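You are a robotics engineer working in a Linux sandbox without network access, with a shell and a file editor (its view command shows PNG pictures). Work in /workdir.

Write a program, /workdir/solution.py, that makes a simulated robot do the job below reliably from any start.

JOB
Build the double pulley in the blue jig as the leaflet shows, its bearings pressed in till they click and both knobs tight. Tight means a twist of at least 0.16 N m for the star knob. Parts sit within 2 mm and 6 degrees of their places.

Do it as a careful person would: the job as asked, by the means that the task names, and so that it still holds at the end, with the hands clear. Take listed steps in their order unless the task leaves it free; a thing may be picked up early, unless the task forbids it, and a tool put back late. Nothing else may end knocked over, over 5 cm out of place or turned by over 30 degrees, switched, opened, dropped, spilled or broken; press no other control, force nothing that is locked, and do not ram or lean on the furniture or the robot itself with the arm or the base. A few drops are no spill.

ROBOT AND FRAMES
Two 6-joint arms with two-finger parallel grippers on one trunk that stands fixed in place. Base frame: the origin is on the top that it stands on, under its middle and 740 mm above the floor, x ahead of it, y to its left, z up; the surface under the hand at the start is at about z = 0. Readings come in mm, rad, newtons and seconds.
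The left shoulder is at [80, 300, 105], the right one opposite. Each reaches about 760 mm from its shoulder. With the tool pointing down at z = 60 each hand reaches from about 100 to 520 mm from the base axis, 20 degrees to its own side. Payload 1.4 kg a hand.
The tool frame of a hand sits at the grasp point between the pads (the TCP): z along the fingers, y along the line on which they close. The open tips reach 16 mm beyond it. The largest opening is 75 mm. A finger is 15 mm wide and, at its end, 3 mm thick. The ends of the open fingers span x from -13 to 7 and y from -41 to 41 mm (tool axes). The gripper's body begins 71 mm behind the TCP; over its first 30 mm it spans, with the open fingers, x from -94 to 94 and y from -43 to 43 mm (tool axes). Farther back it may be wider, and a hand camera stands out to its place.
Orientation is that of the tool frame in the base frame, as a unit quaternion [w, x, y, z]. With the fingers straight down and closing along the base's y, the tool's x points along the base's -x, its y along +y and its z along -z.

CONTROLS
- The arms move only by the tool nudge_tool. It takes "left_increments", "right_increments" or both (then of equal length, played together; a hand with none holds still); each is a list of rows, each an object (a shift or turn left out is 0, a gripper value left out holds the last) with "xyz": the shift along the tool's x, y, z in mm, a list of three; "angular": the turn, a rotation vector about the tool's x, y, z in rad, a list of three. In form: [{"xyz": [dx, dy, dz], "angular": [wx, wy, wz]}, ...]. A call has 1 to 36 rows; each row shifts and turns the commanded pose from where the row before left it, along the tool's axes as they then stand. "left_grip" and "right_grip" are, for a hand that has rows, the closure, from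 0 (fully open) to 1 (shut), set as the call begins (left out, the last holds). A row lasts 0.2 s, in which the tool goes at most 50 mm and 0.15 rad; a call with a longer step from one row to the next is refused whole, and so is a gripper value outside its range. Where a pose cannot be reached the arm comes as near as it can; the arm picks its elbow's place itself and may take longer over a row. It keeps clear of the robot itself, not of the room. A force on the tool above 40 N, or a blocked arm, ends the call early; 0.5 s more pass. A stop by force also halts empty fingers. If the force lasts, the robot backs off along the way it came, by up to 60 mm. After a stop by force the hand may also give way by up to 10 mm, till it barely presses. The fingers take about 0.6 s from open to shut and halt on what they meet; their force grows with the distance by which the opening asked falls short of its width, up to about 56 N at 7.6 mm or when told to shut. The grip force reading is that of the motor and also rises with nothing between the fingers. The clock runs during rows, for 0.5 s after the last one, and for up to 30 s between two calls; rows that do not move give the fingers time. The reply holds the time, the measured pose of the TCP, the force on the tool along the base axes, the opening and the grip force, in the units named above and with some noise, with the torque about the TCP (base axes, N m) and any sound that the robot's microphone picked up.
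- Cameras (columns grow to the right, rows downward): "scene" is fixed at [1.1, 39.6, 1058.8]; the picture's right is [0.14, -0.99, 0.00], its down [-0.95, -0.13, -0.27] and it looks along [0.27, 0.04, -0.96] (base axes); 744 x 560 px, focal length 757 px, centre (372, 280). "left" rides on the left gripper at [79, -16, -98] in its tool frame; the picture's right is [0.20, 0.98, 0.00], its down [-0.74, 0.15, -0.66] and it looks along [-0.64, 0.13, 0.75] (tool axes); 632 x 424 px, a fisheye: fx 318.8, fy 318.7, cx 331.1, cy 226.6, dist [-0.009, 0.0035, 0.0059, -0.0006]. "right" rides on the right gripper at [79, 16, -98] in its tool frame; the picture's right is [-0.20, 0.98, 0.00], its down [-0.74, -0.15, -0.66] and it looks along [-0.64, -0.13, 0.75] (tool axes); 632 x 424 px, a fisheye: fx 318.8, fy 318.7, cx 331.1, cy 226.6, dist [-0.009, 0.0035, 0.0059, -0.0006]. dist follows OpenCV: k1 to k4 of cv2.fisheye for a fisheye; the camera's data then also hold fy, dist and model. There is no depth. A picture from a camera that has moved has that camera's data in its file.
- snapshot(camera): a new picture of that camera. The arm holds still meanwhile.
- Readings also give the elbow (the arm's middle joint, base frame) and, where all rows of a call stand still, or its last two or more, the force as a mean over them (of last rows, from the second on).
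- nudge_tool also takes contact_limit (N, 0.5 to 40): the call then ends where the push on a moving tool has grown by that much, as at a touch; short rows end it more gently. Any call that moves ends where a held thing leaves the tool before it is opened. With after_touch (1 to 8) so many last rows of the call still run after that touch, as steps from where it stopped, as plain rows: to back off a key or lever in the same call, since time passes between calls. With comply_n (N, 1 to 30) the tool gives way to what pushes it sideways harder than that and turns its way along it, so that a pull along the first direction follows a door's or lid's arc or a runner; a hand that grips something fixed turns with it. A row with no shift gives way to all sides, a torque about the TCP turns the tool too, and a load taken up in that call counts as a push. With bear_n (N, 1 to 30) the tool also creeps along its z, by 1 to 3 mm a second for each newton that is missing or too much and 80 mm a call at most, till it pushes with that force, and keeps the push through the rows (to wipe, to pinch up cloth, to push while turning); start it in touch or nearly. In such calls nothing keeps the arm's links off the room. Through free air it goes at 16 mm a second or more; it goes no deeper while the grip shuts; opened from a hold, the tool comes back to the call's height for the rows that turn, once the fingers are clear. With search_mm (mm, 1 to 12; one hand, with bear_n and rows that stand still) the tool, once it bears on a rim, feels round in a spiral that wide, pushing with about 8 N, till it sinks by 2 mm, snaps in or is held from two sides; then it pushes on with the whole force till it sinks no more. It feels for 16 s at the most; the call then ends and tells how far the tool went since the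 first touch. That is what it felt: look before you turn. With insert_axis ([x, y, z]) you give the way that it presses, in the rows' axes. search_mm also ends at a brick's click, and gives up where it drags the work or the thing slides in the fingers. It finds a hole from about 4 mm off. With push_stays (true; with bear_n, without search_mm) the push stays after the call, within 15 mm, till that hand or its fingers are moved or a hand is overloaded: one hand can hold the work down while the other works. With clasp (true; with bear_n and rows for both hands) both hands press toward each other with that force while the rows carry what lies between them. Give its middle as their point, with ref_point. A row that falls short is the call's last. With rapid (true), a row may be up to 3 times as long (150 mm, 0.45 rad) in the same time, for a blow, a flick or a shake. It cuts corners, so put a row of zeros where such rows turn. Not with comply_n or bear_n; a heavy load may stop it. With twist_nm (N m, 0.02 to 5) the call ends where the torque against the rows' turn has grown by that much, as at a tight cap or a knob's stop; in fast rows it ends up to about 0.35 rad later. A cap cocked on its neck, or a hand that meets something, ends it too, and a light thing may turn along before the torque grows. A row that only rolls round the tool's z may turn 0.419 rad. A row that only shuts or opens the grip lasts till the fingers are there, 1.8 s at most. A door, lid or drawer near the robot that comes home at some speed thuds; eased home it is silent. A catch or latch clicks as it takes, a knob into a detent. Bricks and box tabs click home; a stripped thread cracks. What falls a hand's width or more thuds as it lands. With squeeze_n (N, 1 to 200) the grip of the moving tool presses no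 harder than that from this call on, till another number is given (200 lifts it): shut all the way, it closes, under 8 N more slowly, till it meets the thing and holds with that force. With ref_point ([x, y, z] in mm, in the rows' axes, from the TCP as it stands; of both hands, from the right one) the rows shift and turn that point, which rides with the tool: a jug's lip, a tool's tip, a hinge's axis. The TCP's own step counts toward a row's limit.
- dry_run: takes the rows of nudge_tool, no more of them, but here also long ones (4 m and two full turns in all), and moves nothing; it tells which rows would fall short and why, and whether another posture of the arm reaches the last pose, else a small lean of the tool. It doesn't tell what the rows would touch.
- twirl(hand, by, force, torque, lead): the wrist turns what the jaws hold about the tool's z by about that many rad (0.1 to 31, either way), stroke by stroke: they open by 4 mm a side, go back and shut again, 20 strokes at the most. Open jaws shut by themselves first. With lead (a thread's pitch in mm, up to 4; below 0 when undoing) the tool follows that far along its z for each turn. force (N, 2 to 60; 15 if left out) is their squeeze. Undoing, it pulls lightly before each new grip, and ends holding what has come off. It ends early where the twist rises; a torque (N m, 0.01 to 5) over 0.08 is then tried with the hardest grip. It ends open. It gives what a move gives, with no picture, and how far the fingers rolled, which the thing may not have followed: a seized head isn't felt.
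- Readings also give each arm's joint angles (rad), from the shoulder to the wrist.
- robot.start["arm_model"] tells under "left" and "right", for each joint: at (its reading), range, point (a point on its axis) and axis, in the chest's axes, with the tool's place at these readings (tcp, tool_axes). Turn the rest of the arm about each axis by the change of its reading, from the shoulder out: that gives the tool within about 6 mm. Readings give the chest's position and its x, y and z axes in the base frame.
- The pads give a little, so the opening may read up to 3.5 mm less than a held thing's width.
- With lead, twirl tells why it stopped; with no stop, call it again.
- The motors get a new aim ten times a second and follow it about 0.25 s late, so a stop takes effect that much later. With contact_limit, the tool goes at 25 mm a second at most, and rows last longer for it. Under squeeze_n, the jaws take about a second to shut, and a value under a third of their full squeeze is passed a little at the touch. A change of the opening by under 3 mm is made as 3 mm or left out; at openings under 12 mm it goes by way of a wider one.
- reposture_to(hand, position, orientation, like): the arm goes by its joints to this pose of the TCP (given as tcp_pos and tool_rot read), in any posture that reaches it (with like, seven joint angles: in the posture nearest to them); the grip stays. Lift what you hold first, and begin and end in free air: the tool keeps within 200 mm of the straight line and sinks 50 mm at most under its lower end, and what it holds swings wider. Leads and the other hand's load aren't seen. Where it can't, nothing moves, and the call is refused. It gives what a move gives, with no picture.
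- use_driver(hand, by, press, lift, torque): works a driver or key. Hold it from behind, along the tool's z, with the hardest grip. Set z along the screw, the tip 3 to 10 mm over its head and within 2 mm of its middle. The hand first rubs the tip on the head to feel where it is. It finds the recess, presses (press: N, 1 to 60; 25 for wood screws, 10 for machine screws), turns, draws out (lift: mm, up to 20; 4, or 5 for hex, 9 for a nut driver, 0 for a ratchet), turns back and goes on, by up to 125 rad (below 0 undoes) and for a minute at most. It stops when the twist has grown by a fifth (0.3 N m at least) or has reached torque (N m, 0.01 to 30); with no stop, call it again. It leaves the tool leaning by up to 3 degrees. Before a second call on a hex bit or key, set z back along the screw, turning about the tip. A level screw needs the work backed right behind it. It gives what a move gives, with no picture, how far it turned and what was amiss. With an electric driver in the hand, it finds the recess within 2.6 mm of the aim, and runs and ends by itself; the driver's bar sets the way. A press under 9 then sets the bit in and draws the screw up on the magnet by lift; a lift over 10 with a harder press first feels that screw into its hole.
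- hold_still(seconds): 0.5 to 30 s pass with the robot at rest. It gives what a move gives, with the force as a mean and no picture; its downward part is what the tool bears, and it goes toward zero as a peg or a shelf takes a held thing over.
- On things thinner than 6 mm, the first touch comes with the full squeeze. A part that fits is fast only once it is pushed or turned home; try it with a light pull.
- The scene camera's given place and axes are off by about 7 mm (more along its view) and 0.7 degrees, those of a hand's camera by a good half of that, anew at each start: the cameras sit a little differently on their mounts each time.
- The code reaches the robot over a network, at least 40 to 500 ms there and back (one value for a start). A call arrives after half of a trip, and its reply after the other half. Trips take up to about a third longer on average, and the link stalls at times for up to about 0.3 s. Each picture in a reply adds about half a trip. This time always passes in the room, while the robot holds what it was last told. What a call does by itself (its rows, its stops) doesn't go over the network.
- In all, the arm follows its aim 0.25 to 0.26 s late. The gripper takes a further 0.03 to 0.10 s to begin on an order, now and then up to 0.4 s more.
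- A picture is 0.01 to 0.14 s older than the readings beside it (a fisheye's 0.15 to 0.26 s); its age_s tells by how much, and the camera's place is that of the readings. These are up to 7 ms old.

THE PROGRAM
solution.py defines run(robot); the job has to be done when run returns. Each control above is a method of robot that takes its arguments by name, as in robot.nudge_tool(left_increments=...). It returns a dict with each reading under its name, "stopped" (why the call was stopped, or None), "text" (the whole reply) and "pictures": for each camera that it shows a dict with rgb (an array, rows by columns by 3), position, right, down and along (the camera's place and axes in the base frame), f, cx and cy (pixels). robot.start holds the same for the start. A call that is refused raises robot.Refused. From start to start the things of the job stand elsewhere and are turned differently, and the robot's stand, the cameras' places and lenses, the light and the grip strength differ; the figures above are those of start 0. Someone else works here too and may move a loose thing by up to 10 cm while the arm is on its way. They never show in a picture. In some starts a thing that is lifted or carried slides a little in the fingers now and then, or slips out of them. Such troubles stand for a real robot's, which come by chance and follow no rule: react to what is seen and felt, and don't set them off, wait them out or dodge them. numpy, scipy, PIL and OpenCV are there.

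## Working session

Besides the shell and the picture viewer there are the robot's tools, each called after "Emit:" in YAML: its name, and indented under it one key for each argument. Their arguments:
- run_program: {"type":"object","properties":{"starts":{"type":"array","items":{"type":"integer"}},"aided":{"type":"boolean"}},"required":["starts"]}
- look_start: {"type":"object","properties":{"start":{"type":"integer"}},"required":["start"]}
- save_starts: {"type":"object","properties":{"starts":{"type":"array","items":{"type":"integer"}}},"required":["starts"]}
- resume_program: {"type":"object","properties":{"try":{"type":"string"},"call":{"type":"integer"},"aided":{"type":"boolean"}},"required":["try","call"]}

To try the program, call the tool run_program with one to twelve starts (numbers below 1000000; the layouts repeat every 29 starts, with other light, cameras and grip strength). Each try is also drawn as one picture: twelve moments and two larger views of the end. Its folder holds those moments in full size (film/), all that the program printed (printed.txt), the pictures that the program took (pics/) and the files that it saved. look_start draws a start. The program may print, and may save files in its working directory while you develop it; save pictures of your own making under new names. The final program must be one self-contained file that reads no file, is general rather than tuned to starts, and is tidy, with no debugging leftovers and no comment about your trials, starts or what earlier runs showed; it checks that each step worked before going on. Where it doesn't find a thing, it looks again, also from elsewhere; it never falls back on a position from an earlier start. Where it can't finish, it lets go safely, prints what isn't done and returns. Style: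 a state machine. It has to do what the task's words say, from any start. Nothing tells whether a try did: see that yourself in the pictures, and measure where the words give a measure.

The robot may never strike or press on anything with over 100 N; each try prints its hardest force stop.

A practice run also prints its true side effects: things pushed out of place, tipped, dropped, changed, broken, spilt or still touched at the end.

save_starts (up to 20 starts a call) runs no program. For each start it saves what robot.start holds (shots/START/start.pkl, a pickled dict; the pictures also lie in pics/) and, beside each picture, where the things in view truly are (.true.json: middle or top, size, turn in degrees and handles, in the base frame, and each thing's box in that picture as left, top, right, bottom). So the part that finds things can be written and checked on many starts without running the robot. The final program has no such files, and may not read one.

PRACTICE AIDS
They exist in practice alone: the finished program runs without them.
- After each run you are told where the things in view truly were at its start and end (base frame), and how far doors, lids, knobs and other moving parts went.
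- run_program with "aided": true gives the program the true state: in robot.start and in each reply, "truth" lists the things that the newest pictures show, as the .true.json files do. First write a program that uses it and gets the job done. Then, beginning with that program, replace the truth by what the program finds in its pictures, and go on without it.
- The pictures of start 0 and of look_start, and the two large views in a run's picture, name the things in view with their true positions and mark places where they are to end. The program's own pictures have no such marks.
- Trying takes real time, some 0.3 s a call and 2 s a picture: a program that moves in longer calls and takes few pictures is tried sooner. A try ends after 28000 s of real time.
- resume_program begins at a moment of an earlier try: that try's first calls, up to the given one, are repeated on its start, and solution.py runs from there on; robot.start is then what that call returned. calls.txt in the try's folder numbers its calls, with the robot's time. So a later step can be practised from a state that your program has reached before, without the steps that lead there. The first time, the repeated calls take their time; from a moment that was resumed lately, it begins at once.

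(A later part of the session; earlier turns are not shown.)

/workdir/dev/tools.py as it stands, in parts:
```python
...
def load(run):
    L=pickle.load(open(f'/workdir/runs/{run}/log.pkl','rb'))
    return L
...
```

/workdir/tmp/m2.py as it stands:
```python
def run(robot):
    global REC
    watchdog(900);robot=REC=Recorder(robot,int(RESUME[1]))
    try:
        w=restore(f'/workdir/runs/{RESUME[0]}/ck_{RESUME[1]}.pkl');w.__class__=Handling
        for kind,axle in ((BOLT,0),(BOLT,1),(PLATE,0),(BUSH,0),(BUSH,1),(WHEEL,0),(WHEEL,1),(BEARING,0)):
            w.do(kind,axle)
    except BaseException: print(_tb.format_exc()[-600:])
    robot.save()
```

```bash
cd /workdir && cat src/50_room.py src/60_survey.py dev/rec.py build.py
```

```text
# ----------------------------------------------------------------------------
# The room: what lies where, and how near a hand would come to it.
# ----------------------------------------------------------------------------

LEAFLET_HALF, LEAFLET_SLOPE, LEAFLET_LENGTH = 210.0, np.radians(60), 297.0


def hand_points(opening):
    """Points on the lower side of the fingers, the gripper, its camera and the wrist."""
    points = [(x, sign * (opening / 2 + y), z) for sign in (-1, 1)
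              for z, far, thick in ((16, -6.4, 2.8), (4, -16, 5), (-11, -29, 7.6), (-24, -41, 13), (-37, -52, 18), (-55, -52, 25))
              for x in np.linspace(6.4, far, 3) for y in (0, thick)]
    points += [(x, y, z) for x in (-94, -60, -20, 20, 60, 94) for y in (-43, 0, 43) for z in (-71, -101)]
    points += [(x, y, z) for x in (-92, -44, 4) for y in (-48, 0, 48) for z in (-160, -240)]
    return np.array(points)


class Thing:
    """A part that lies loose, or seems to."""

    def __init__(self, kind, where):
        self.kind, self.pose = kind, where
        self.belief = self.quality = 0.0
        self.failures = 0


class Room:
    """A map of the table in the base frame, built up from the hands' pictures."""

    CELL, LOW, HIGH = 4.0, np.array([-160.0, -800.0]), np.array([880.0, 800.0])
    MARGINS = ((2, 8.0), (7, 1.0), (14, 0.3), (24, 0.1), (8, 1.5))

    def __init__(self):
        self.cells = Plan.grid(self.LOW, self.HIGH, self.CELL)
        self.forget_ground()
        self.jig = self.leaflet = None
        self.things = []
        self.columns = [JIG_TOP, JIG_TOP]
        self.shoulders = {side: shoulder(side)[:2] for side in SIDES}

    def forget_ground(self):
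        self.flat, self.bare, self.white, self.seen, self.searched = np.zeros((5,) + self.cells.shape[:2], np.float32)

    def add_ground(self, picture):
        plan, eye = Plan(picture, self.LOW, self.HIGH, self.CELL), picture.pose[:3, 3]
        near = norm(self.cells - eye[:2]) < 2.2 * eye[2]
        seen = near * plan.level(0)[1]
        self.seen += seen
        self.bare += seen * plan.layer('table', 0, 0)
        self.white += seen * plan.layer('white', 3, 0)
        self.flat = np.maximum(self.flat, near * plan.layer('table wood jig paint', 0, 0))
        return plan

    def find_leaflet(self, plan):
        """Places the leaflet where white begins behind bare table, beyond the jig; returns how well it fits."""
        bare, white = ((layer + 0.1) / (self.seen + 0.3) for layer in (self.bare, self.white))
        local = apply(inverse(self.jig), np.dstack([self.cells, 0 * self.seen]))
        behind, best = (np.abs(local[..., 0] - 200) < 100) & (np.abs(local[..., 1]) < 120), (0.0, None)
        for yaw in yaw_of(self.jig) + np.radians(np.arange(-15, 16, 1.5)):
            def strip(layer, near, far, inner, outer):
                def shape(x, y):
                    ahead, aside = x * np.cos(yaw) + y * np.sin(yaw), np.abs(y * np.cos(yaw) - x * np.sin(yaw))
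                    return (ahead > near) & (ahead < far) & (aside >= inner) & (aside < outer)
                return plan.mean(layer, outer + 20, shape)
            score = (strip(white, 2, 16, 0, LEAFLET_HALF) * strip(bare, -16, -2, 0, LEAFLET_HALF) * behind
                     * (1 - 0.3 * strip(white, 2, 16, LEAFLET_HALF + 5, LEAFLET_HALF + 40)))
            if score.max() > best[0]:
                best = score.max(), flat_pose(*self.cells[np.unravel_index(score.argmax(), score.shape)], yaw)
        self.leaflet = best[1]
        return best[0]

    def on_leaflet(self, place, margin=0.0):
        local = apply(inverse(self.leaflet), place)
        return (local[..., 0] > -margin) & (np.abs(local[..., 1]) < LEAFLET_HALF + margin)

    def in_jig(self, place, margin=0.0):
        return (np.abs(apply(inverse(self.jig), place)[..., :2]) < JIG_HALF + margin).all(-1)

    def add_parts(self, picture, middle=None, reach=280, kinds=KINDS):
        """Notes the loose parts that a picture shows."""
        eye = picture.pose[:3, 3]
        middle = picture.on_level(picture.centre * [1, 0.5], 0) if middle is None else middle
        for kind, score, fit in find_parts(picture, kinds, middle, reach):
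            place, distance = fit.pose[:3, 3], norm(fit.local[:3, 3])
            if fit.share < kind.least_share or distance > 400 or self.on_leaflet(place) or self.in_jig(place):
                continue
            thing = next((thing for thing in self.things if thing.kind is kind
                          and norm(thing.pose[:2, 3] - place[:2]) < 14), None)
            if thing is None:
                thing = Thing(kind, fit.pose)
                self.things.append(thing)
            quality = fit.merit * min(1.0, score / 0.6) * min(1.0, 260 / distance) ** 2
            thing.belief += quality
            if quality > thing.quality:
                thing.quality, thing.pose = quality, flat_pose(*place[:2], yaw_of(fit.pose), kind.rests_at)
        if kinds is KINDS:
            inside = cv2.erode(picture.open_view(), np.ones((31, 31)), borderValue=0)
            pixels = picture.project(np.dstack([self.cells, 10 + 0 * self.seen]))
            self.searched += picture.sample(inside, pixels) * (norm(self.cells - eye[:2]) < min(250, 1.15 * eye[2]))

    def loose(self, kind):
        """The parts of a kind that are believed in, the surest first."""
        sure = [thing for thing in self.things if thing.kind is kind and thing.belief > 0.45 and not any(
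            other.belief > thing.belief and norm(other.pose[:2, 3] - thing.pose[:2, 3]) < 18 for other in self.things)]
        return sorted(sure, key=lambda thing: -thing.belief)

    def heights(self, without=None, open_axles=()):
        """Maps of how high things stand, widened by each of the margins; the last is of unknown clutter."""
        points = np.dstack([self.cells, 0 * self.seen])
        known, heights = np.zeros((2,) + self.seen.shape, np.float32)

        def stand(where, height):
            heights[where] = np.maximum(heights[where], height[where] if np.ndim(height) else height)

        for thing in [thing for kind in KINDS for thing in self.loose(kind)]:
            local = apply(inverse(thing.pose), points)
            gap = norm(local[..., :2]) - thing.kind.radius
            if thing.kind is PLATE:
                gap = (np.abs(local[..., :2]) - [68, 28]).max(-1)
            known[gap < 14] = 1
            if thing is not without:
                stand(gap < 0, thing.kind.rests_at + thing.kind.height)
        strange = (self.flat < 0.5) & (self.seen > 0.5) & (known == 0)
        if self.jig is not None:
            strange &= ~self.in_jig(points, 10)
            stand(self.in_jig(points), JIG_TOP)
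            for index, axle in enumerate(apply(self.jig, AXLES)):
                if index not in open_axles:
                    stand(norm(self.cells - axle[:2]) < 19, self.columns[index])
        if self.leaflet is not None:
            ahead = apply(inverse(self.leaflet), points)[..., 0]
            strange &= ~self.on_leaflet(points, 16)
            stand(self.on_leaflet(points, 6), np.minimum((ahead + 6) * np.tan(LEAFLET_SLOPE), LEAFLET_LENGTH))
        post = np.mean(list(self.shoulders.values()), 0) - [60, 0]
        stand(norm(self.cells - post) < 58, 80)
        stand(norm(self.cells - post) < 42, 900)
        for place in self.shoulders.values():
            stand(norm(self.cells - place) < 52, 170)
        clutter = np.float32(82) * cv2.morphologyEx(strange.astype(np.uint8), cv2.MORPH_OPEN, np.ones((7, 7)))
        sizes = [2 * round(margin / self.CELL) + 1 for margin, _ in self.MARGINS]
        return np.array([cv2.dilate(layer, cv2.getStructuringElement(cv2.MORPH_ELLIPSE, (size, size)))
                         for layer, size in zip([heights] * (len(sizes) - 1) + [clutter], sizes)])

    def crowding(self, heights, hands, points):
        """For poses of a hand with points on it: 0 if they are well clear, 8 or more if they would touch."""
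        points = apply(hands, points)
        index = np.clip(np.round((points[..., :2] - self.LOW) / self.CELL), 0, np.array(self.seen.shape) - 1).astype(int)
        under = heights[:, index[..., 0], index[..., 1]]
        return sum(cost * ((layer > 0) & (points[..., 2] < layer + margin / 2)).any(-1)
                   for layer, (margin, cost) in zip(under, self.MARGINS))


# ----------------------------------------------------------------------------
# The workplace: both arms, their ways through the room, and looking round.
# ----------------------------------------------------------------------------

TRAVEL_HEIGHT = 88.0


def mesh(*ranges):
    return [grid.ravel() for grid in np.meshgrid(*ranges, indexing='ij')]


class Workplace:
    def __init__(self, robot):
        self.room = Room()
        self.arms = [Arm(robot, side) for side in SIDES]
        self.parked = set()
        self.clear_views = {}

    def points(self, arm):
        """Points on a hand and on what it holds."""
        points = hand_points(max(arm.opening, 30))
        if arm.load is None:
            return points
        return np.vstack([points, apply(arm.load.pose, arm.load.kind.underside())])

    def fly(self, arm, target, opening=None):
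        """Takes a hand to a high pose by the clearest of several ways."""
        self.parked.discard(arm.side)
        start, end = arm.joints, arm.model.joints(target)
        if joint_room(end) < -0.02:
            raise Setback('out of the %s arm\'s reach' % arm.side)
        near = arm.model.joints(arm.tucked(0.0))
        raised = arm.model.joints(arm.within_reach(shifted(arm.model.hand((start + end) / 2), 45 * UP)))
        drawn_in = [np.concatenate([joints[:1], near[1:5], joints[5:]]) for joints in (start, end, (start + end) / 2)]
        ways = [[end], [raised, end], [drawn_in[2], end], [drawn_in[0], drawn_in[1], end]]
        heights, points, costs = self.room.heights(), self.points(arm), []
        for rank, way in enumerate(ways):
            corners = np.vstack([start] + way)
            hands = arm.model.hand(np.vstack([np.linspace(a, b, 24) for a, b in zip(corners, corners[1:])]))
            lowest = apply(hands, points)[..., 2].min(-1)
            dip = max(0.0, min(lowest[0], lowest[-1], 70.0) - 6 - lowest.min())
            reachable = joint_room(np.array(way)).min() > -0.02
            costs.append(self.room.crowding(heights, hands, points).max() + 0.05 * dip + 0.08 * rank if reachable else np.inf)
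        note('fly', arm.side, np.array(costs))
        arm.glide(ways[int(np.argmin(costs))], opening)

    def above(self, arm, hand, overhang=0.0):
        """The pose at travelling height over a pose of the hand."""
        tips = apply(hand, TIP_POINT[None])[..., 0, 2]
        return arm.within_reach(shifted(hand, np.maximum(TRAVEL_HEIGHT + overhang - tips, 0)[..., None] * UP))

    def rise(self, arm):
        """Lifts a hand straight up to travelling height, leaning only where it must."""
        hand = arm.hand
        lowest = apply(hand, self.points(arm))[:, 2].min()
        if lowest < TRAVEL_HEIGHT - 12:
            lifts = np.linspace(0, TRAVEL_HEIGHT - 5 - lowest, 8)[1:]
            arm.glide(arm.model.joints(arm.within_reach(shifted(hand, lifts[:, None] * UP))))

    def park(self, arm):
        if arm.side not in self.parked:
            self.rise(arm)
            self.fly(arm, arm.tucked(0.35, 0.0, 215))
            self.parked.add(arm.side)

    def make_way_for(self, arm):
        for other in self.arms:
            if other is not arm:
                self.park(other)

    def shows(self, arm, hands, points):
        """For poses of the open hand, which points its camera would show."""
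        picture, view = self.clear_views[arm.side]
        local = apply(inverse(hands @ arm.model.mount), points)
        return picture.sample(view, picture.project_local(local)) > 0.9

    def free(self, arm, hands):
        """Those of the poses that the open hand reaches with room to spare."""
        hands = hands[arm.room(hands) > 0.06]
        return hands[self.room.crowding(self.room.heights(), hands, hand_points(FULL_OPENING)) < 0.05]

    def sight_jig(self, arm, picture, known):
        """Learns the arm's errors from the jig, if the picture shows all its sides."""
        fit = fit_jig(picture, self.room.jig, 8, 0.04, (20, 12, 7, 4)) if known else None
        if fit is None or fit.sides.min() < 6 or fit.sides.sum() < 55:
            fit = find_jig(picture)
        if fit is not None:
            if self.room.jig is None:
                yaw = wrap(yaw_of(fit.pose), np.pi)
                self.room.jig = flat_pose(*fit.pose[:2, 3], yaw)
            corners = np.roll(JIG_CORNERS, 2 * (fit.pose[:2, 0] @ self.room.jig[:2, 0] < 0), 0)
            arm.model.learn(picture, apply(self.room.jig, JIG_CORNERS), apply(fit.local, corners))

    def first_look(self, arm):
        """Looks round from near the shoulder, till the fingers and the jig are found."""
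        pictures = []
        for count, (swing, roll) in enumerate(((0.1, 0), (-0.5, 0), (-0.95, -0.2), (-0.75, -0.8), (-0.2, -0.5),
                                               (-1.2, 0.3), (-0.7, 0.5), (-1.1, -0.7), (0.4, 0)), 1):
            self.fly(arm, arm.tucked(swing, roll), FULL_OPENING)
            pictures.append(arm.look())
            if count == 3:
                arm.find_fingers(pictures)
                view = arm.place_picture(pictures[0]).open_view()
                self.clear_views[arm.side] = pictures[0], cv2.erode(view, np.ones((21, 21)), borderValue=0)
            for picture in pictures if count == 3 else pictures[3:][-1:]:
                self.sight_jig(arm, arm.place_picture(picture), False)
            if len(arm.model.sights) >= 2 or (arm.model.sights and count >= 5):
                return [arm.place_picture(picture) for picture in pictures]
        raise Setback('the %s hand does not see the jig' % arm.side)

    def learn_arm(self, arm):
        """Looks at the jig in postures as unlike as possible."""
        yaw, pitch, height, back, aside = mesh(np.arange(-2.6, 2.7, 0.2), (-0.15, 0.05, 0.25, 0.45), (100, 130, 160),
                                               (-40, -10, 20, 50, 90, 140), (-40, 0, 40))
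        offsets = np.stack([-back - 170 * np.tan(pitch), aside, height], -1)
        hands = self.free(arm, pose(self.room.jig[:3, 3] + (spin(2, yaw) @ offsets[..., None])[..., 0], tool_rot(yaw, pitch)))
        rim = np.vstack([np.linspace(a, b, 6) for a, b in zip(JIG_CORNERS, np.roll(JIG_CORNERS, 1, 0))])
        shown = self.shows(arm, hands, apply(self.room.jig, rim)).reshape(-1, 4, 6).sum(-1)
        hands = hands[(shown.min(1) >= 3) & (shown.sum(1) >= 20)]

        def traits(joints):
            return np.concatenate([joints * [2, 2, 2, 2, 3, 1], gravity_torques(arm.side, joints)[..., 3:5] * 1.5], -1)

        choices, taken, pictures = traits(arm.model.joints(hands)), [sight[0] for sight in arm.model.sights], []
        picks = []
        for _ in range(min(6, len(hands))):
            picks.append(norm(choices[:, None] - traits(np.array(taken))).min(1).argmax())
            taken.append(arm.model.joints(hands[picks[-1]]))
        for pick in sorted(picks, key=lambda pick: choices[pick, 5] * SIDES[arm.side]):
            self.fly(arm, arm.within_reach(hands[pick]))
            pictures.append(arm.look())
            self.sight_jig(arm, pictures[-1], True)
        note('learnt', arm.side, len(hands), arm.model.misfit, np.degrees(arm.model.terms[:12]), arm.model.terms[12:18])
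        if len(arm.model.sights) < 4:
            raise Setback('the %s hand saw too little of the jig' % arm.side)
        return pictures

    def survey(self):
        """Finds the jig and the leaflet, learns both arms' errors, and notes the parts seen on the way."""
        seen = []
        for arm in self.arms:
            self.park(arm)
        for arm in self.arms:
            self.make_way_for(arm)
            pictures = self.first_look(arm)
            for picture in pictures:
                plan = self.room.add_ground(picture)
            self.room.find_leaflet(plan)
            seen += [(arm, picture) for picture in pictures + self.learn_arm(arm)]
            self.room.shoulders[arm.side] = shoulder(arm.side)[:2] + arm.model.terms[12:14]
        self.room.forget_ground()
        for arm, picture in seen:
            plan = self.room.add_ground(arm.place_picture(picture))
        fit = self.room.find_leaflet(plan)
        note('jig', self.room.jig[:2, 3], yaw_of(self.room.jig), 'leaflet', fit, self.room.leaflet[:2, 3], yaw_of(self.room.leaflet))
        for _, picture in seen:
            self.room.add_parts(picture)

    def search(self, kinds, near=None):
        """Takes one more picture, of the part of the table that has been searched least, or round a place."""
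        room, best = self.room, (0.0, None, None)
        cells = np.dstack([room.cells, 10 + 0 * room.seen])[::5, ::5].reshape(-1, 3)
        reach = np.min([norm(cells[:, :2] - place) for place in room.shoulders.values()], 0)
        worth = (0.25 ** room.searched * (room.seen < 0.5) + 0.25 ** room.searched * (room.seen >= 0.5)
                 * cv2.dilate(room.bare / (room.seen + 0.01), np.ones((9, 9))))[::5, ::5].ravel()
        worth *= (reach > 90) * ramp(-reach, -720, -450) * (cells[:, 0] > 0) * ~room.on_leaflet(cells) * ~room.in_jig(cells)
        if near is not None:
            worth *= np.where(norm(cells[:, :2] - near[:2]) < 120, 1.0, 0.02)
        cells, worth = cells[worth > 1e-4], worth[worth > 1e-4]
        for arm in self.arms:
            swing, roll, radius = mesh(np.arange(-1.6, 1.3, 0.2), np.arange(-1.8, 1.9, 0.6), (190, 250, 310, 370, 430, 500))
            hands = self.free(arm, arm.within_reach(arm.tucked(swing, roll, radius)))
            hands = hands[hands[:, 1, 3] * SIDES[arm.side] > -60]
            eyes = (hands @ arm.model.mount)[:, None, :3, 3]
            close = norm(cells[:, :2] - eyes[..., :2]) < np.minimum(250, 1.15 * eyes[..., 2])
            gains = (self.shows(arm, hands, cells) * close) @ worth * (0.6 if arm.side in self.parked else 1.0)
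            if len(gains) and gains.max() > best[0]:
                best = gains.max(), arm, hands[gains.argmax()]
        _, arm, hand = best
        if arm is None:
            raise Setback('nowhere left to look')
        self.make_way_for(arm)
        self.rise(arm)
        self.fly(arm, hand, FULL_OPENING)
        picture = arm.look()
        room.add_ground(picture)
        room.add_parts(picture)


# development only: records every call
import pickle as _pk, time as _tm, traceback as _tb, os as _os
class Recorder:
    def __init__(s,robot,n=0):
        s._r=robot;s.Refused=robot.Refused;s.start=robot.start;s.log=[];s.notes=open('notes.txt','w');s.n=n;s.truth=None
        s._add('start',{},robot.start)
    def __reduce__(s): return (int,())
    def _add(s,name,kw,r):
        r2={k:v for k,v in r.items() if k!='pictures'};r2['pictures']={}
        for c,p in r['pictures'].items():
            r2['pictures'][c]={k:v for k,v in p.items() if k!='rgb'};r2['pictures'][c]['png']=cv2.imencode('.jpg',p['rgb'],[cv2.IMWRITE_JPEG_QUALITY,97,cv2.IMWRITE_JPEG_SAMPLING_FACTOR,cv2.IMWRITE_JPEG_SAMPLING_FACTOR_444])[1]
        if r.get('truth'): s.truth=r['truth']
        s.log.append(dict(n=s.n,name=name,kw=kw,reply=r2,tags={}))
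    def tag(s,**kw): s.log[-1]['tags'].update(kw)
    def note(s,*a):
        with np.printoptions(precision=2,suppress=True,linewidth=200): print(f'[{s.n}]',*[round(float(x),2) if isinstance(x,(float,np.floating)) else x for x in a],file=s.notes,flush=True)
    def __getattr__(s,name):
        f=getattr(s._r,name)
        def call(**kw):
            s.n+=1
            try: r=f(**kw)
            except s.Refused as e: s.note('REFUSED',name,e);raise
            s._add(name,kw,r)
            extra=[l for l in r['text'].split('\n') if not l.startswith(('t:','left_','right_','chest','taken')) and 'joints allow' not in l]
            if extra or r['stopped']: s.note('  robot:',name,r['stopped'],' | '.join(extra))
            return r
        return call
    def save(s): _pk.dump(s.log,open('log.pkl','wb'))
REC=None
def note(*a):
    if REC: REC.note(*a)
def tag(**kw):
    if REC: REC.tag(**kw)
def watchdog(seconds):
    import threading,os,signal
    def late(*a): raise KeyboardInterrupt('watchdog')
    try: signal.signal(signal.SIGALRM,late);signal.alarm(int(seconds))
    except Exception: pass
    t=threading.Timer(seconds+60,lambda:os._exit(3));t.daemon=True;t.start()
class _P(_pk.Pickler):
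    def persistent_id(s,o):
        if isinstance(o,Kind): return 'kind:'+o.name
        if isinstance(o,type) and globals().get(o.__name__) is o: return 'class:'+o.__name__
        if o is REC: return 'robot:'
class _U(_pk.Unpickler):
    def persistent_load(s,i):
        k,n=i.split(':');return {x.name:x for x in KINDS}[n] if k=='kind' else globals()[n] if k=='class' else REC
def checkpoint(job,label):
    import gzip
    if REC:
        with gzip.open(f'ck_{REC.n}.pkl','wb',1) as f: _P(f).dump(job)
        note('CHECKPOINT',label)
def restore(path):
    import gzip
    return _U(gzip.open(path,'rb')).load()
def truths(*names):
    return [(t['name'][:6],t['centre'],t['foot_top_z'],t['yaw'],t['tilt']) for t in (REC.truth or []) if t['name'] in names] if REC else []
import glob,sys,re
src=''.join(open(f).read() for f in sorted(glob.glob('/workdir/src/*.py')))
main=open(sys.argv[1]).read()
out=src+open('/workdir/dev/rec.py').read()+'\n'+(f'RESUME={sys.argv[2:]!r}\n')+main
open('/workdir/solution.py','w').write(out);compile(out,'solution.py','exec')
```

Emit:
resume_program:
  try: "006_start0"
  call: 39
  aided: true

```text
start 0: the program ran to its end; ended at 88 s after 12 calls; force stops 0; side effects: none; picture: runs/007_start0/film.png
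truly, at the start (base frame, mm): side plate middle [230.0, 337.0, 18.0], turned -96.0 degrees; side plate middle [320.0, 328.0, 18.0], turned -96.0 degrees; axle bolt middle [249.0, 55.0, 26.0], turned -92.0 degrees; flanged bush middle [433.0, 69.0, 5.0], turned 40.0 degrees; pulley wheel middle [149.0, -153.0, 8.0], turned 150.0 degrees; spacer middle [341.0, -191.0, 4.0], turned 0.0 degrees; washer middle [294.0, -293.0, 17.0], turned -104.0 degrees; axle bolt middle [204.0, 12.0, 26.0], turned 99.0 degrees; flanged bush middle [441.0, 179.0, 5.0], turned 34.0 degrees; pulley wheel middle [433.0, -302.0, 8.0], turned 25.0 degrees; spacer middle [200.0, -82.0, 4.0], turned 4.0 degrees; washer middle [344.0, -306.0, 17.0], turned -104.0 degrees; ball bearing middle [257.0, -6.0, 5.0], turned -35.0 degrees; star knob middle [209.0, 121.0, 11.0], turned -172.0 degrees; ball bearing middle [399.0, -145.0, 5.0], turned 36.0 degrees; star knob middle [407.0, -29.0, 11.0], turned -101.0 degrees
truly, at the end (base frame, mm): side plate middle [230.0, 337.0, 18.0], turned -96.0 degrees; side plate middle [320.0, 328.0, 18.0], turned -96.0 degrees; axle bolt middle [403.0, 90.0, 8.0], turned 167.0 degrees; flanged bush middle [433.0, 69.0, 5.0], turned 40.0 degrees; pulley wheel middle [149.0, -153.0, 8.0], turned 150.0 degrees; spacer middle [341.0, -191.0, 4.0], turned 0.0 degrees; washer middle [294.0, -293.0, 17.0], turned -104.0 degrees; axle bolt middle [204.0, 12.0, 26.0], turned 99.0 degrees; flanged bush middle [441.0, 179.0, 5.0], turned 34.0 degrees; pulley wheel middle [433.0, -302.0, 8.0], turned 25.0 degrees; spacer middle [200.0, -82.0, 4.0], turned 4.0 degrees; washer middle [344.0, -306.0, 17.0], turned -104.0 degrees; ball bearing middle [257.0, -6.0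, 5.0], turned -35.0 degrees; star knob middle [209.0, 121.0, 11.0], turned -172.0 degrees; ball bearing middle [399.0, -145.0, 5.0], turned 36.0 degrees; star knob middle [407.0, -29.0, 11.0], turned -101.0 degrees
Traceback (most recent call last):
  File "solution.py", line 1543, in run
    w.do(kind,axle)
    ~~~~^^^^^^^^^^^
  File "solution.py", line 1474, in do
    self.put_on(arm, axle)
    ~~~~~~~~~~~^^^^^^^^^^^
  File "solution.py", line 1440, in put_on
    arm.glide(arm.model.joints(arm.within_reach(shifted(near, lifts[:, None] * UP))))
    ~~~~~~~~~^^^^^^^^^^^^^^^^^^^^^^^^^^^^^^^^^^^^^^^^^^^^^^^^^^^^^^^^^^^^^^^^^^^^^^^^
  File "solution.py", line 909, in glide
    raise Setback('the %s arm was stopped on its way' % self.side)
<run_path>.Setback: the left arm was stopped on its way
```

```bash
cd /workdir && ls runs/007_start0 && cat runs/007_start0/notes.txt && cat runs/007_start0/calls.txt | tail -15
```

```text
calls.txt
ck_49.pkl
film
film.png
log.pkl
notes.txt
pics
printed.txt
solution.py
[39] DO axle bolt 0 left [0.  0.2 0.  0.2] [235.15  56.1 ]
[39] fly right [0.   0.08 0.16 0.24]
[40] fly left [0.   0.08 0.16 0.24]
[42] look_at axle bolt 0.91 0.8 [-0.11 -1.36  0.05] -2.83
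[43] near off [ 1.1   0.52 -0.3 ]
[44] look_at axle bolt 0.77 0.6 [1.03 0.23 0.41] 1.09
[46] grasp off [ 0.34  0.21 -0.44] [-1.3  0.8  0.4]
[47] gripped 8.6 32.6 [ 0.42  0.13 -0.3 ] [ 0.6 -0.3 -0.4]
[49] in hand 0.77 0.64 [-1.1  -0.3  -0.18] [-0.25  0.02 -0.85] [ 1.26 -0.4  32.75] 8.6 [('axle b', [250.0, 55.0, 105.0], [79.0, 131.0], -92.0, 0), ('axle b', [204.0, 12.0, 26.0], [0.0, 51.0], 99.0, 0)]
[49] CHECKPOINT picked
[49] fly left [0.   0.08 0.16 0.24]
[51]   robot: nudge_tool stopped in row 4 (left hand): the held thing left the tool; the commanded pose is now the measured one stopped in row 4 (left hand): the held thing left the tool; the commanded pose is now the measured one
37 63.8 s snapshot
38 66.9 s nudge_tool
39 67.2 s snapshot
40 72.4 s nudge_tool
41 75.6 s nudge_tool
42 75.8 s snapshot
43 77.5 s nudge_tool
44 77.8 s snapshot
45 79.4 s nudge_tool
46 80.3 s nudge_tool
47 82.7 s nudge_tool
48 84.4 s nudge_tool
49 84.6 s snapshot
50 86.9 s nudge_tool
51 88.3 s nudge_tool
```

View /workdir/runs/007_start0/film.png

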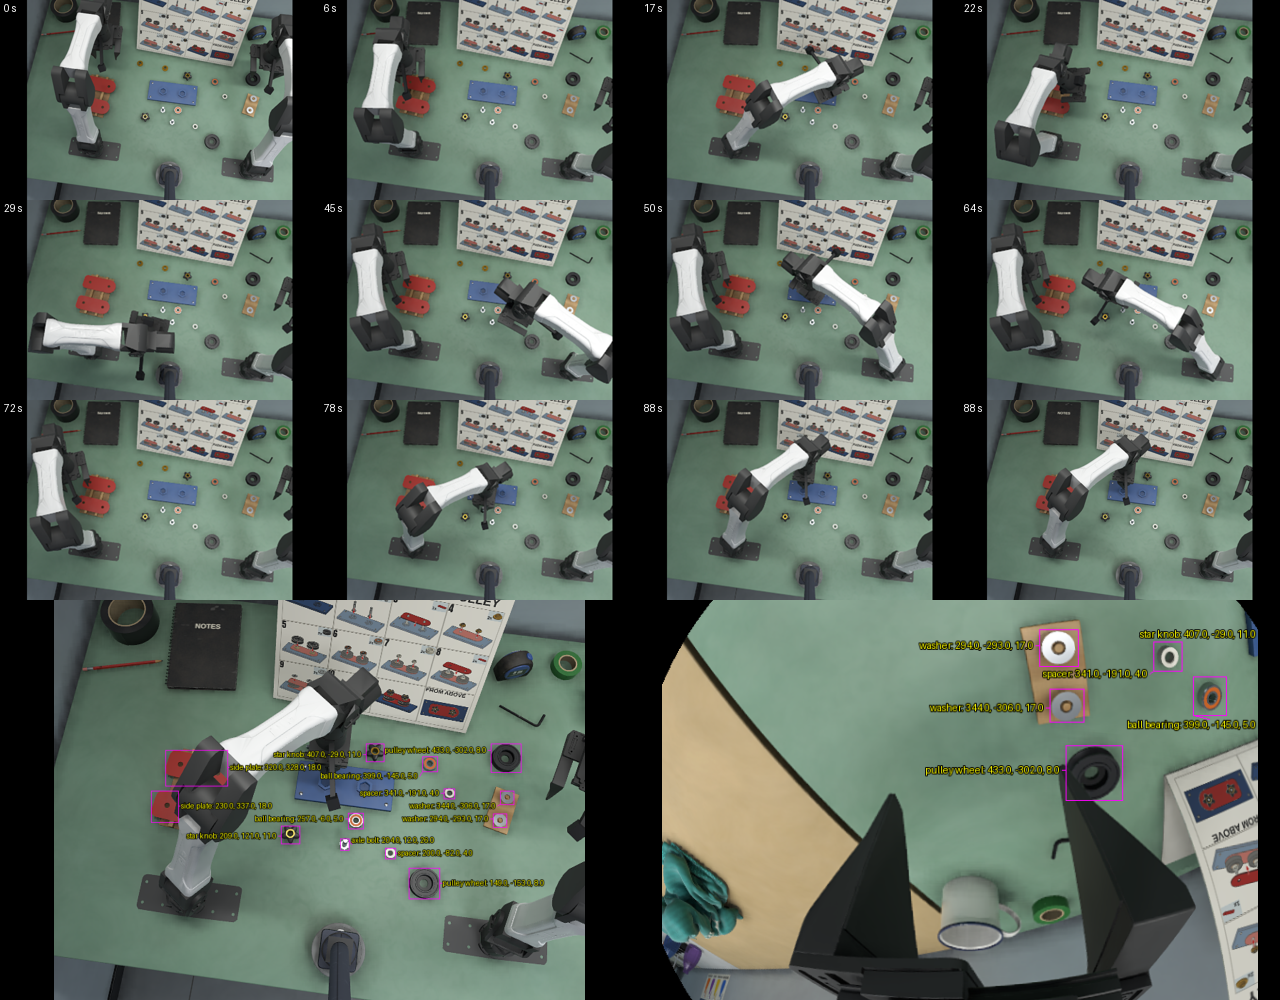

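```bash
cd /workdir && cat dev/off.py dev/tools.py dev/sol.py; ls runs/007_start0/pics runs/007_start0/film; python - <<'E'
import pickle,numpy as np
L=pickle.load(open('runs/007_start0/log.pkl','rb'))
for e in L[-6:]:
    print(e['n'],e['name'],{k:(len(v) if isinstance(v,list) else v) for k,v in e['kw'].items()});print(e['reply']['text'][:900])
E
```

```text
exec(open('/workdir/dev/tools.py').read())
exec(src())
def note(*a): pass
def tag(**k): pass
def readpose(r,side):
    w,x,y,z=r[side+'_tool_rot'];return pose(r[side+'_tcp_pos'],Rotation.from_quat([x,y,z,w]).as_matrix())
def views(run):
    L=load(run);st=L[0]['reply'];out=[];last=st;prev=st
    mount={s:inverse(readpose(st,s))@Picture(getpic(L[0],s)).pose for s in SIDES}
    for e in L[1:]:
        if e['name']!='snapshot': last=e['reply'];continue
        s=e['kw']['camera']
        if s=='scene': continue
        p=Picture(getpic(e));p.side=s;p.tags=e['tags'];p.n=e['n'];p.rep=last;p.read=p.pose.copy();p.mount=mount[s];p.truth=e['reply'].get('truth')
        p.joints=backward(s,p.pose@inverse(mount[s]));out.append(p)
    return out,st
def drawfit(p,f,s=1,box=None):
    o=cv2.resize(np.clip(p.rgb()*150,0,255).astype(np.uint8),None,fx=s,fy=s,interpolation=cv2.INTER_CUBIC)
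    px=p.project_local(apply(f.local,f.outline.points))
    for u,g in zip(px,f.good): cv2.circle(o,tuple(int(a) for a in ((u+.5)*s-.5)*16),16,(255,255,0) if g else (255,0,255),-1,cv2.LINE_AA,4)
    if box:
        c=px.mean(0);h=int(max(np.ptp(px,axis=0))/2+box)*s;c=(c*s).astype(int);o=cv2.copyMakeBorder(o,h,h,h,h,0)
        c=np.clip(c,0,[o.shape[1]-2*h,o.shape[0]-2*h]);o=o[c[1]:c[1]+2*h,c[0]:c[0]+2*h]
    return o
def hands(V):
    M={}
    for s in SIDES:
        P=[p for p in V if p.side==s]
        F=[fit_fingers(p,p.mount,75) for p in P[:5]]
        M[s]=pose(-np.median([f.x for f in F if f.share>.5],0))@P[0].mount
        for p in P: p.opening=p.rep[s+'_gripper_width'];hide_fingers(p,M[s],p.opening);p.hand=M[s]
    return M
RUNS=('005_start4','005_start10','005_start13','005_start20')
def calibrated(run,only=None):
    V,st=views(run);M=hands(V);jig=None;models={}
    for s in SIDES:
        m=models[s]=ArmModel(s,M[s]);prev=None;play=np.zeros(2)
        P=[p for p in V if p.side==s]
        for p in P:
            if prev is not None:
                d=(p.joints-prev)[[0,5]];play=np.clip(play+d/.002,-1,1)
            prev=p.joints;p.play=play.copy();p.fit=None
            if p.tags['what'] in('survey','jig'):
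                p.fit=f=find_jig(p)
                if f:
                    if jig is None: jig=flat_pose(*f.pose[:2,3],yaw_of(f.pose))
                    m.learn(p,apply(jig,JIG_CORNERS),apply(f.local,JIG_CORNERS))
        for p in P: p.pose=m.hand(p.joints,p.play)@m.mount
    return V,st,jig,models
def cached(run):
    import os
    f=f'/workdir/tmp/cal_{run}.pkl'
    if not os.path.exists(f): pickle.dump(calibrated(run),open(f,'wb'))
    return pickle.load(open(f,'rb'))
def shapefit(items,make,g0,free,spread=None,reach=3,gap=2,rounds=3):
    """items: (picture, local); make(g,eye)->Outline; free: per-item 6-vector prior spreads (0 = fixed)"""
    g=np.array(g0,float);X=np.zeros((len(items),6));idx=np.nonzero(free)[0];fr=np.array(free,float)[idx];n=len(g)
    eyes=[inverse(l)[:3,3] for p,l in items]
    for it in range(rounds):
        E=[find_edges(p,p.rgb(),p.open_view(),make(g,e),l@small_pose(x),reach,gap) for (p,l),e,x in zip(items,eyes,X)]
        def one(k,g,x):
            (p,l),(e,nn,ok,_)=items[k],E[k];xx=np.zeros(6);xx[idx]=x
            return np.r_[((p.project_local(apply(l@small_pose(xx),make(g,eyes[k]).points))-e)*nn).sum(1)[ok],.3*x/fr]
        for _ in range(3):
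            H=np.zeros((n,n));b=np.zeros(n);S=[];R=[]
            for k in range(len(items)):
                x=X[k,idx];r=one(k,g,x);w=1/(1+(r/.5)**2);R.append(r)
                A=np.stack([(one(k,g+d,x)-r)/1e-4 for d in np.eye(n)*1e-4],1)
                if len(idx):
                    B=np.stack([(one(k,g,x+d)-r)/1e-4 for d in np.eye(len(idx))*1e-4],1);Q=np.linalg.inv(B.T@(B*w[:,None]));C=A.T@(B*w[:,None])
                    H-=C@Q@C.T;b-=C@Q@B.T@(w*r);S.append((Q,C,B.T@(w*r)))
                H+=A.T@(A*w[:,None]);b+=A.T@(w*r)
            pr=(.3/np.array(spread if spread is not None else [5]*n))**2
            d=-np.linalg.solve(H+np.diag(pr),b+pr*(g-g0));g=g+d
            for k,(Q,C,c) in enumerate(S): X[k,idx]-=Q@(c+C.T@d)
    R=np.concatenate(R)
    return g,np.sqrt(np.diag(np.linalg.inv(H+np.diag(pr))))*.3,X,(len(R),np.median(np.abs(R)).round(2))
NAMES={k.name:k for k in KINDS}
def truth_of(V,st):
    T={}
    for t in list(st.get('truth') or [])+[t for p in V for t in (p.truth or [])]:
        if t['name'] in NAMES: T[(t['name'],round(t['centre'][0]/8),round(t['centre'][1]/8))]=t
    out=[]
    for t in T.values():
        if not any(o['name']==t['name'] and norm(np.subtract(o['centre'],t['centre']))<10 for o in out): out.append(t)
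    return out
def align(pairs):
    A,B=np.array(pairs).transpose(1,0,2)
    f=lambda x:(A@spin(2,x[2])[:2,:2].T+x[:2]-B).ravel()
    x=least_squares(f,[0,0,0],4);x=least_squares(f,x,8,3.);return flat_pose(x[0],x[1],x[2])
import pickle,numpy as np,cv2,json,glob,sys
np.set_printoptions(suppress=True,precision=2,linewidth=170)
def tile(ims,n,name='tmp/a.png',scale=1):
    H=max(i.shape[0] for i in ims);W=max(i.shape[1] for i in ims)
    ims=[cv2.copyMakeBorder(np.ascontiguousarray(i if i.ndim==3 else np.dstack([i]*3)).astype(np.uint8),0,H-i.shape[0],0,W-i.shape[1],0) for i in ims]
    while len(ims)%n: ims.append(ims[0]*0)
    o=np.vstack([np.hstack(ims[k:k+n]) for k in range(0,len(ims),n)])
    if scale!=1:o=cv2.resize(o,None,fx=scale,fy=scale,interpolation=cv2.INTER_AREA if scale<1 else cv2.INTER_CUBIC)
    cv2.imwrite('/workdir/'+name,o[:,:,::-1])
def shots(run):
    L=pickle.load(open(f'/workdir/runs/{run}/log.pkl','rb'));out=[];last=None
    for e in L:
        if e[0]=='nudge':last=e[-1]
        if e[0]=='snap' and e[1]!='scene': out.append(dict(side=e[1],pic=e[-1]['pictures'][e[1]],rep=last,truth=e[-1].get('truth')))
    return out
def gn(res,x,groups=None,it=12,scale=.3,eps=1e-4):
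    x=np.array(x,float)
    for _ in range(it):
        r=res(x);Jm=np.zeros((len(r),len(x)))
        for j in range(len(x)):
            d=np.zeros(len(x));d[j]=eps;Jm[:,j]=(res(x+d)-r)/eps
        w=1/(1+(r/scale)**2)
        H=Jm.T@(Jm*w[:,None]);x=x-np.linalg.solve(H+1e-9*np.eye(len(x)),Jm.T@(w*r))
    return x,res(x),np.sqrt(np.diag(np.linalg.inv(H+1e-9*np.eye(len(x)))))
def load(run):
    L=pickle.load(open(f'/workdir/runs/{run}/log.pkl','rb'))
    return L
def getpic(e,cam=None):
    P=e['reply']['pictures'];cam=cam or list(P)[0];p=dict(P[cam]);p['rgb']=cv2.imdecode(p.pop('png'),1);return p
def src(*names):
    return ''.join(open(f).read() for f in sorted(glob.glob('/workdir/src/*.py')) if not names or any(n in f for n in names))
exec(open('/workdir/dev/off.py').read());exec(open('/workdir/dev/rec.py').read())
def note(*a): print(*a)
runs/007_start0/film:
00_0s.png
01_6s.png
02_17s.png
03_22s.png
04_29s.png
05_45s.png
06_50s.png
07_64s.png
08_72s.png
09_78s.png
10_88s.png
11_88s.png

runs/007_start0/pics:
050_right.json
050_right.png
054_left.json
054_left.png
057_left.json
057_left.png
063_left.json
063_left.png
46 nudge_tool {'left_increments': 1, 'contact_limit': 10}
t: 80.3
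left_tcp_pos: [250.7, 60.1, 34.4]
left_tool_rot: [-0.021, 0.033, 0.999, -0.007]
left_wrist_force: [-1.3, 0.8, 0.4]
left_ft_torque: [0.05, -0.04, 0.01]
left_gripper_width: 30.4
left_gripper_force: 0.1
left_joint angles: [0.782, 0.325, 0.0, 1.819, 1.019, 1.531, 0.716]
left_elbow: [134.0, 226.0, 354.9]
right_tcp_pos: [302.8, -370.1, 160.9]
right_tool_rot: [-0.007, 0.168, 0.986, 0.019]
right_wrist_force: [-1.5, 0.8, -1.7]
right_ft_torque: [0.01, 0.0, -0.02]
right_gripper_width: 74.9
right_gripper_force: 0.2
right_joint angles: [-0.309, 0.117, 0.0, 1.564, 1.48, 1.536, 0.026]
right_elbow: [108.1, -314.9, 366.8]
left joints allow a turn about the tool's z of: [2.967, -1.222]
chest position: [0.1, -0.1, 105.2]
chest axes: [[1.0, 0.0, 0.0], [0.0, 1.0, 0.0], [0.0, 0.0, 1.0]]
47 nudge_tool {'left_increments': 1, 'squeeze_n': 20, 'left_grip': 1.0}
t: 82.7
left_tcp_pos: [250.3, 59.6, 34.1]
left_tool_rot: [-0.021, 0.034, 0.999, -0.007]
left_wrist_force: [0.6, -0.3, -0.4]
left_mean force: [0.06, -0.15, -0.12]
left_ft_torque: [0.0, 0.01, 0.01]
left_gripper_width: 8.6
left_gripper_force: 32.6
left_joint angles: [0.785, 0.325, 0.0, 1.82, 1.018, 1.531, 0.717]
left_elbow: [134.0, 226.0, 354.9]
right_tcp_pos: [302.9, -370.1, 160.9]
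right_tool_rot: [-0.007, 0.168, 0.986, 0.019]
right_wrist_force: [-0.5, 0.2, -0.5]
right_mean force: [-0.87, 0.62, -0.99]
right_ft_torque: [-0.02, -0.02, -0.07]
right_gripper_width: 74.9
right_gripper_force: 0.0
right_joint angles: [-0.309, 0.117, 0.0, 1.564, 1.48, 1.536, 0.026]
right_elbow: [108.1, -314.9, 366.8]
left joints allow a turn about the tool's z of: [2.967, -1.222]
chest position: [0.1, -0.1, 105.2]
chest axes: [[1.0, 0.0, 0.0], [0.0, 1.0, 0.0], [0.0, 0.0, 1.0]]
48 nudge_tool {'left_increments': 5}
t: 84.4
left_tcp_pos: [252.2, 60.2, 113.6]
left_tool_rot: [-0.021, 0.034, 0.999, -0.007]
left_wrist_force: [-0.2, 1.2, -2.8]
left_ft_torque: [0.01, -0.04, 0.01]
left_gripper_width: 8.6
left_gripper_force: 32.3
left_joint angles: [0.78, 0.274, 0.0, 1.566, 1.323, 1.531, 0.712]
left_elbow: [124.9, 236.1, 359.1]
right_tcp_pos: [302.9, -370.1, 160.9]
right_tool_rot: [-0.007, 0.168, 0.986, 0.019]
right_wrist_force: [-0.5, 1.0, -0.2]
right_ft_torque: [0.01, -0.01, -0.04]
right_gripper_width: 74.9
right_gripper_force: 0.2
right_joint angles: [-0.309, 0.117, 0.0, 1.564, 1.48, 1.536, 0.028]
right_elbow: [108.1, -314.9, 366.8]
left joints allow a turn about the tool's z of: [2.967, -1.222]
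chest position: [0.1, -0.1, 105.2]
chest axes: [[1.0, 0.0, 0.0], [0.0, 1.0, 0.0], [0.0, 0.0, 1.0]]
49 snapshot {'camera': 'left'}
taken
50 nudge_tool {'left_increments': 5}
t: 86.9
left_tcp_pos: [326.7, 69.3, 126.1]
left_tool_rot: [-0.018, 0.022, 1.0, -0.007]
left_wrist_force: [-3.9, 3.2, -1.9]
left_ft_torque: [-0.05, -0.01, -0.03]
left_gripper_width: 8.6
left_gripper_force: 32.8
left_joint angles: [0.628, 0.482, 0.0, 1.227, 1.456, 1.538, 0.585]
left_elbow: [175.1, 216.1, 338.7]
right_tcp_pos: [302.9, -370.1, 160.9]
right_tool_rot: [-0.007, 0.168, 0.986, 0.019]
right_wrist_force: [0.4, 0.4, -1.5]
right_ft_torque: [0.0, 0.0, -0.01]
right_gripper_width: 74.9
right_gripper_force: 0.2
right_joint angles: [-0.309, 0.117, 0.0, 1.564, 1.48, 1.536, 0.026]
right_elbow: [108.1, -314.9, 366.8]
left joints allow a turn about the tool's z of: [2.793, -1.396]
chest position: [0.1, -0.1, 105.2]
chest axes: [[1.0, 0.0, 0.0], [0.0, 1.0, 0.0], [0.0, 0.0, 1.0]]
51 nudge_tool {'left_increments': 5}
t: 88.3
left_tcp_pos: [329.6, 68.3, 70.1]
left_tool_rot: [-0.019, 0.021, 1.0, -0.007]
left_wrist_force: [1.4, -1.4, 1.3]
left_ft_torque: [0.04, 0.07, -0.02]
left_gripper_width: 0.0
left_gripper_force: 43.4
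left_joint angles: [0.627, 0.497, 0.0, 1.426, 1.243, 1.538, 0.585]
left_elbow: [177.9, 214.0, 337.0]
right_tcp_pos: [302.9, -370.1, 160.9]
right_tool_rot: [-0.007, 0.168, 0.986, 0.019]
right_wrist_force: [-1.0, 0.6, -1.1]
right_ft_torque: [0.0, -0.03, 0.03]
right_gripper_width: 74.9
right_gripper_force: 0.0
right_joint angles: [-0.309, 0.117, 0.0, 1.562, 1.48, 1.536, 0.028]
right_elbow: [108.1, -314.9, 366.8]
left joints allow a turn about the tool's z of: [2.793, -1.396]
chest position: [0.1, -0.1, 105.2]
chest axes: [[1.0, 0.0, 0.0], [0.0, 1.0, 0.0], [0.0, 0.0, 1.0]]
stopped in row 4 (left hand): the held thing left the tool; the commanded pose is now the measured one
```

```bash
cd /workdir && ls runs/006_start7 && python build.py tmp/m2.py 006_start7 48
```

```text
calls.txt
ck_48.pkl
film
film.png
log.pkl
notes.txt
pics
printed.txt
solution.py
```

Emit:
resume_program:
  try: "006_start7"
  call: 48
  aided: true

```text
start 7: the program ran to its end; ended at 262 s after 138 calls; force stops 0; side effects: none; picture: runs/008_start7/film.png
truly, at the start (base frame, mm): side plate middle [221.0, 386.0, 18.0], turned -72.0 degrees; side plate middle [306.0, 414.0, 18.0], turned -72.0 degrees; axle bolt middle [372.0, -89.0, 26.0], turned 115.0 degrees; flanged bush middle [443.0, 134.0, 5.0], turned 16.0 degrees; pulley wheel middle [411.0, -166.0, 8.0], turned -83.0 degrees; spacer middle [320.0, -96.0, 4.0], turned 98.0 degrees; washer middle [297.0, -283.0, 17.0], turned -70.0 degrees; axle bolt middle [443.0, 355.0, 26.0], turned 105.0 degrees; flanged bush middle [192.0, 35.0, 5.0], turned 49.0 degrees; pulley wheel middle [204.0, 214.0, 8.0], turned -153.0 degrees; spacer middle [119.0, 26.0, 4.0], turned -2.0 degrees; washer middle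 [346.0, -265.0, 17.0], turned -70.0 degrees; ball bearing middle [213.0, -176.0, 5.0], turned -11.0 degrees; star knob middle [152.0, 116.0, 11.0], turned -7.0 degrees; ball bearing middle [571.0, -105.0, 5.0], turned -59.0 degrees; star knob middle [336.0, -29.0, 11.0], turned -115.0 degrees
truly, at the end (base frame, mm): side plate middle [327.0, 125.0, 18.0], turned -90.0 degrees; side plate middle [306.0, 414.0, 18.0], turned -72.0 degrees; axle bolt middle [328.0, 85.0, 36.0], turned 150.0 degrees; flanged bush middle [442.0, 133.0, 5.0], turned 13.0 degrees; pulley wheel middle [411.0, -166.0, 8.0], turned -83.0 degrees; spacer middle [320.0, -96.0, 4.0], turned 98.0 degrees; washer middle [297.0, -283.0, 17.0], turned -70.0 degrees; axle bolt middle [328.0, 165.0, 36.0], turned 90.0 degrees; flanged bush middle [327.0, 165.0, 24.0], turned 58.0 degrees; pulley wheel middle [204.0, 214.0, 8.0], turned -153.0 degrees; spacer middle [119.0, 26.0, 4.0], turned -2.0 degrees; washer middle [346.0, -265.0, 17.0], turned -70.0 degrees; ball bearing middle [213.0, -176.0, 5.0], turned -11.0 degrees; star knob middle [152.0, 116.0, 11.0], turned -7.0 degrees; ball bearing middle [571.0, -105.0, 5.0], turned -59.0 degrees; star knob middle [336.0, -29.0, 11.0], turned -115.0 degrees

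    w.do(kind,axle)
    ~~~~^^^^^^^^^^^
  File "solution.py", line 1472, in do
    self.pick(arm, thing, grip)
    ~~~~~~~~~^^^^^^^^^^^^^^^^^^
  File "solution.py", line 1407, in pick
    self.rise(arm)
    ~~~~~~~~~^^^^^
  File "solution.py", line 1177, in rise
    arm.glide(arm.model.joints(arm.within_reach(shifted(hand, lifts[:, None] * UP))))
    ~~~~~~~~~^^^^^^^^^^^^^^^^^^^^^^^^^^^^^^^^^^^^^^^^^^^^^^^^^^^^^^^^^^^^^^^^^^^^^^^^
  File "solution.py", line 909, in glide
    raise Setback('the %s arm was stopped on its way' % self.side)
<run_path>.Setback: the left arm was stopped on its way
```

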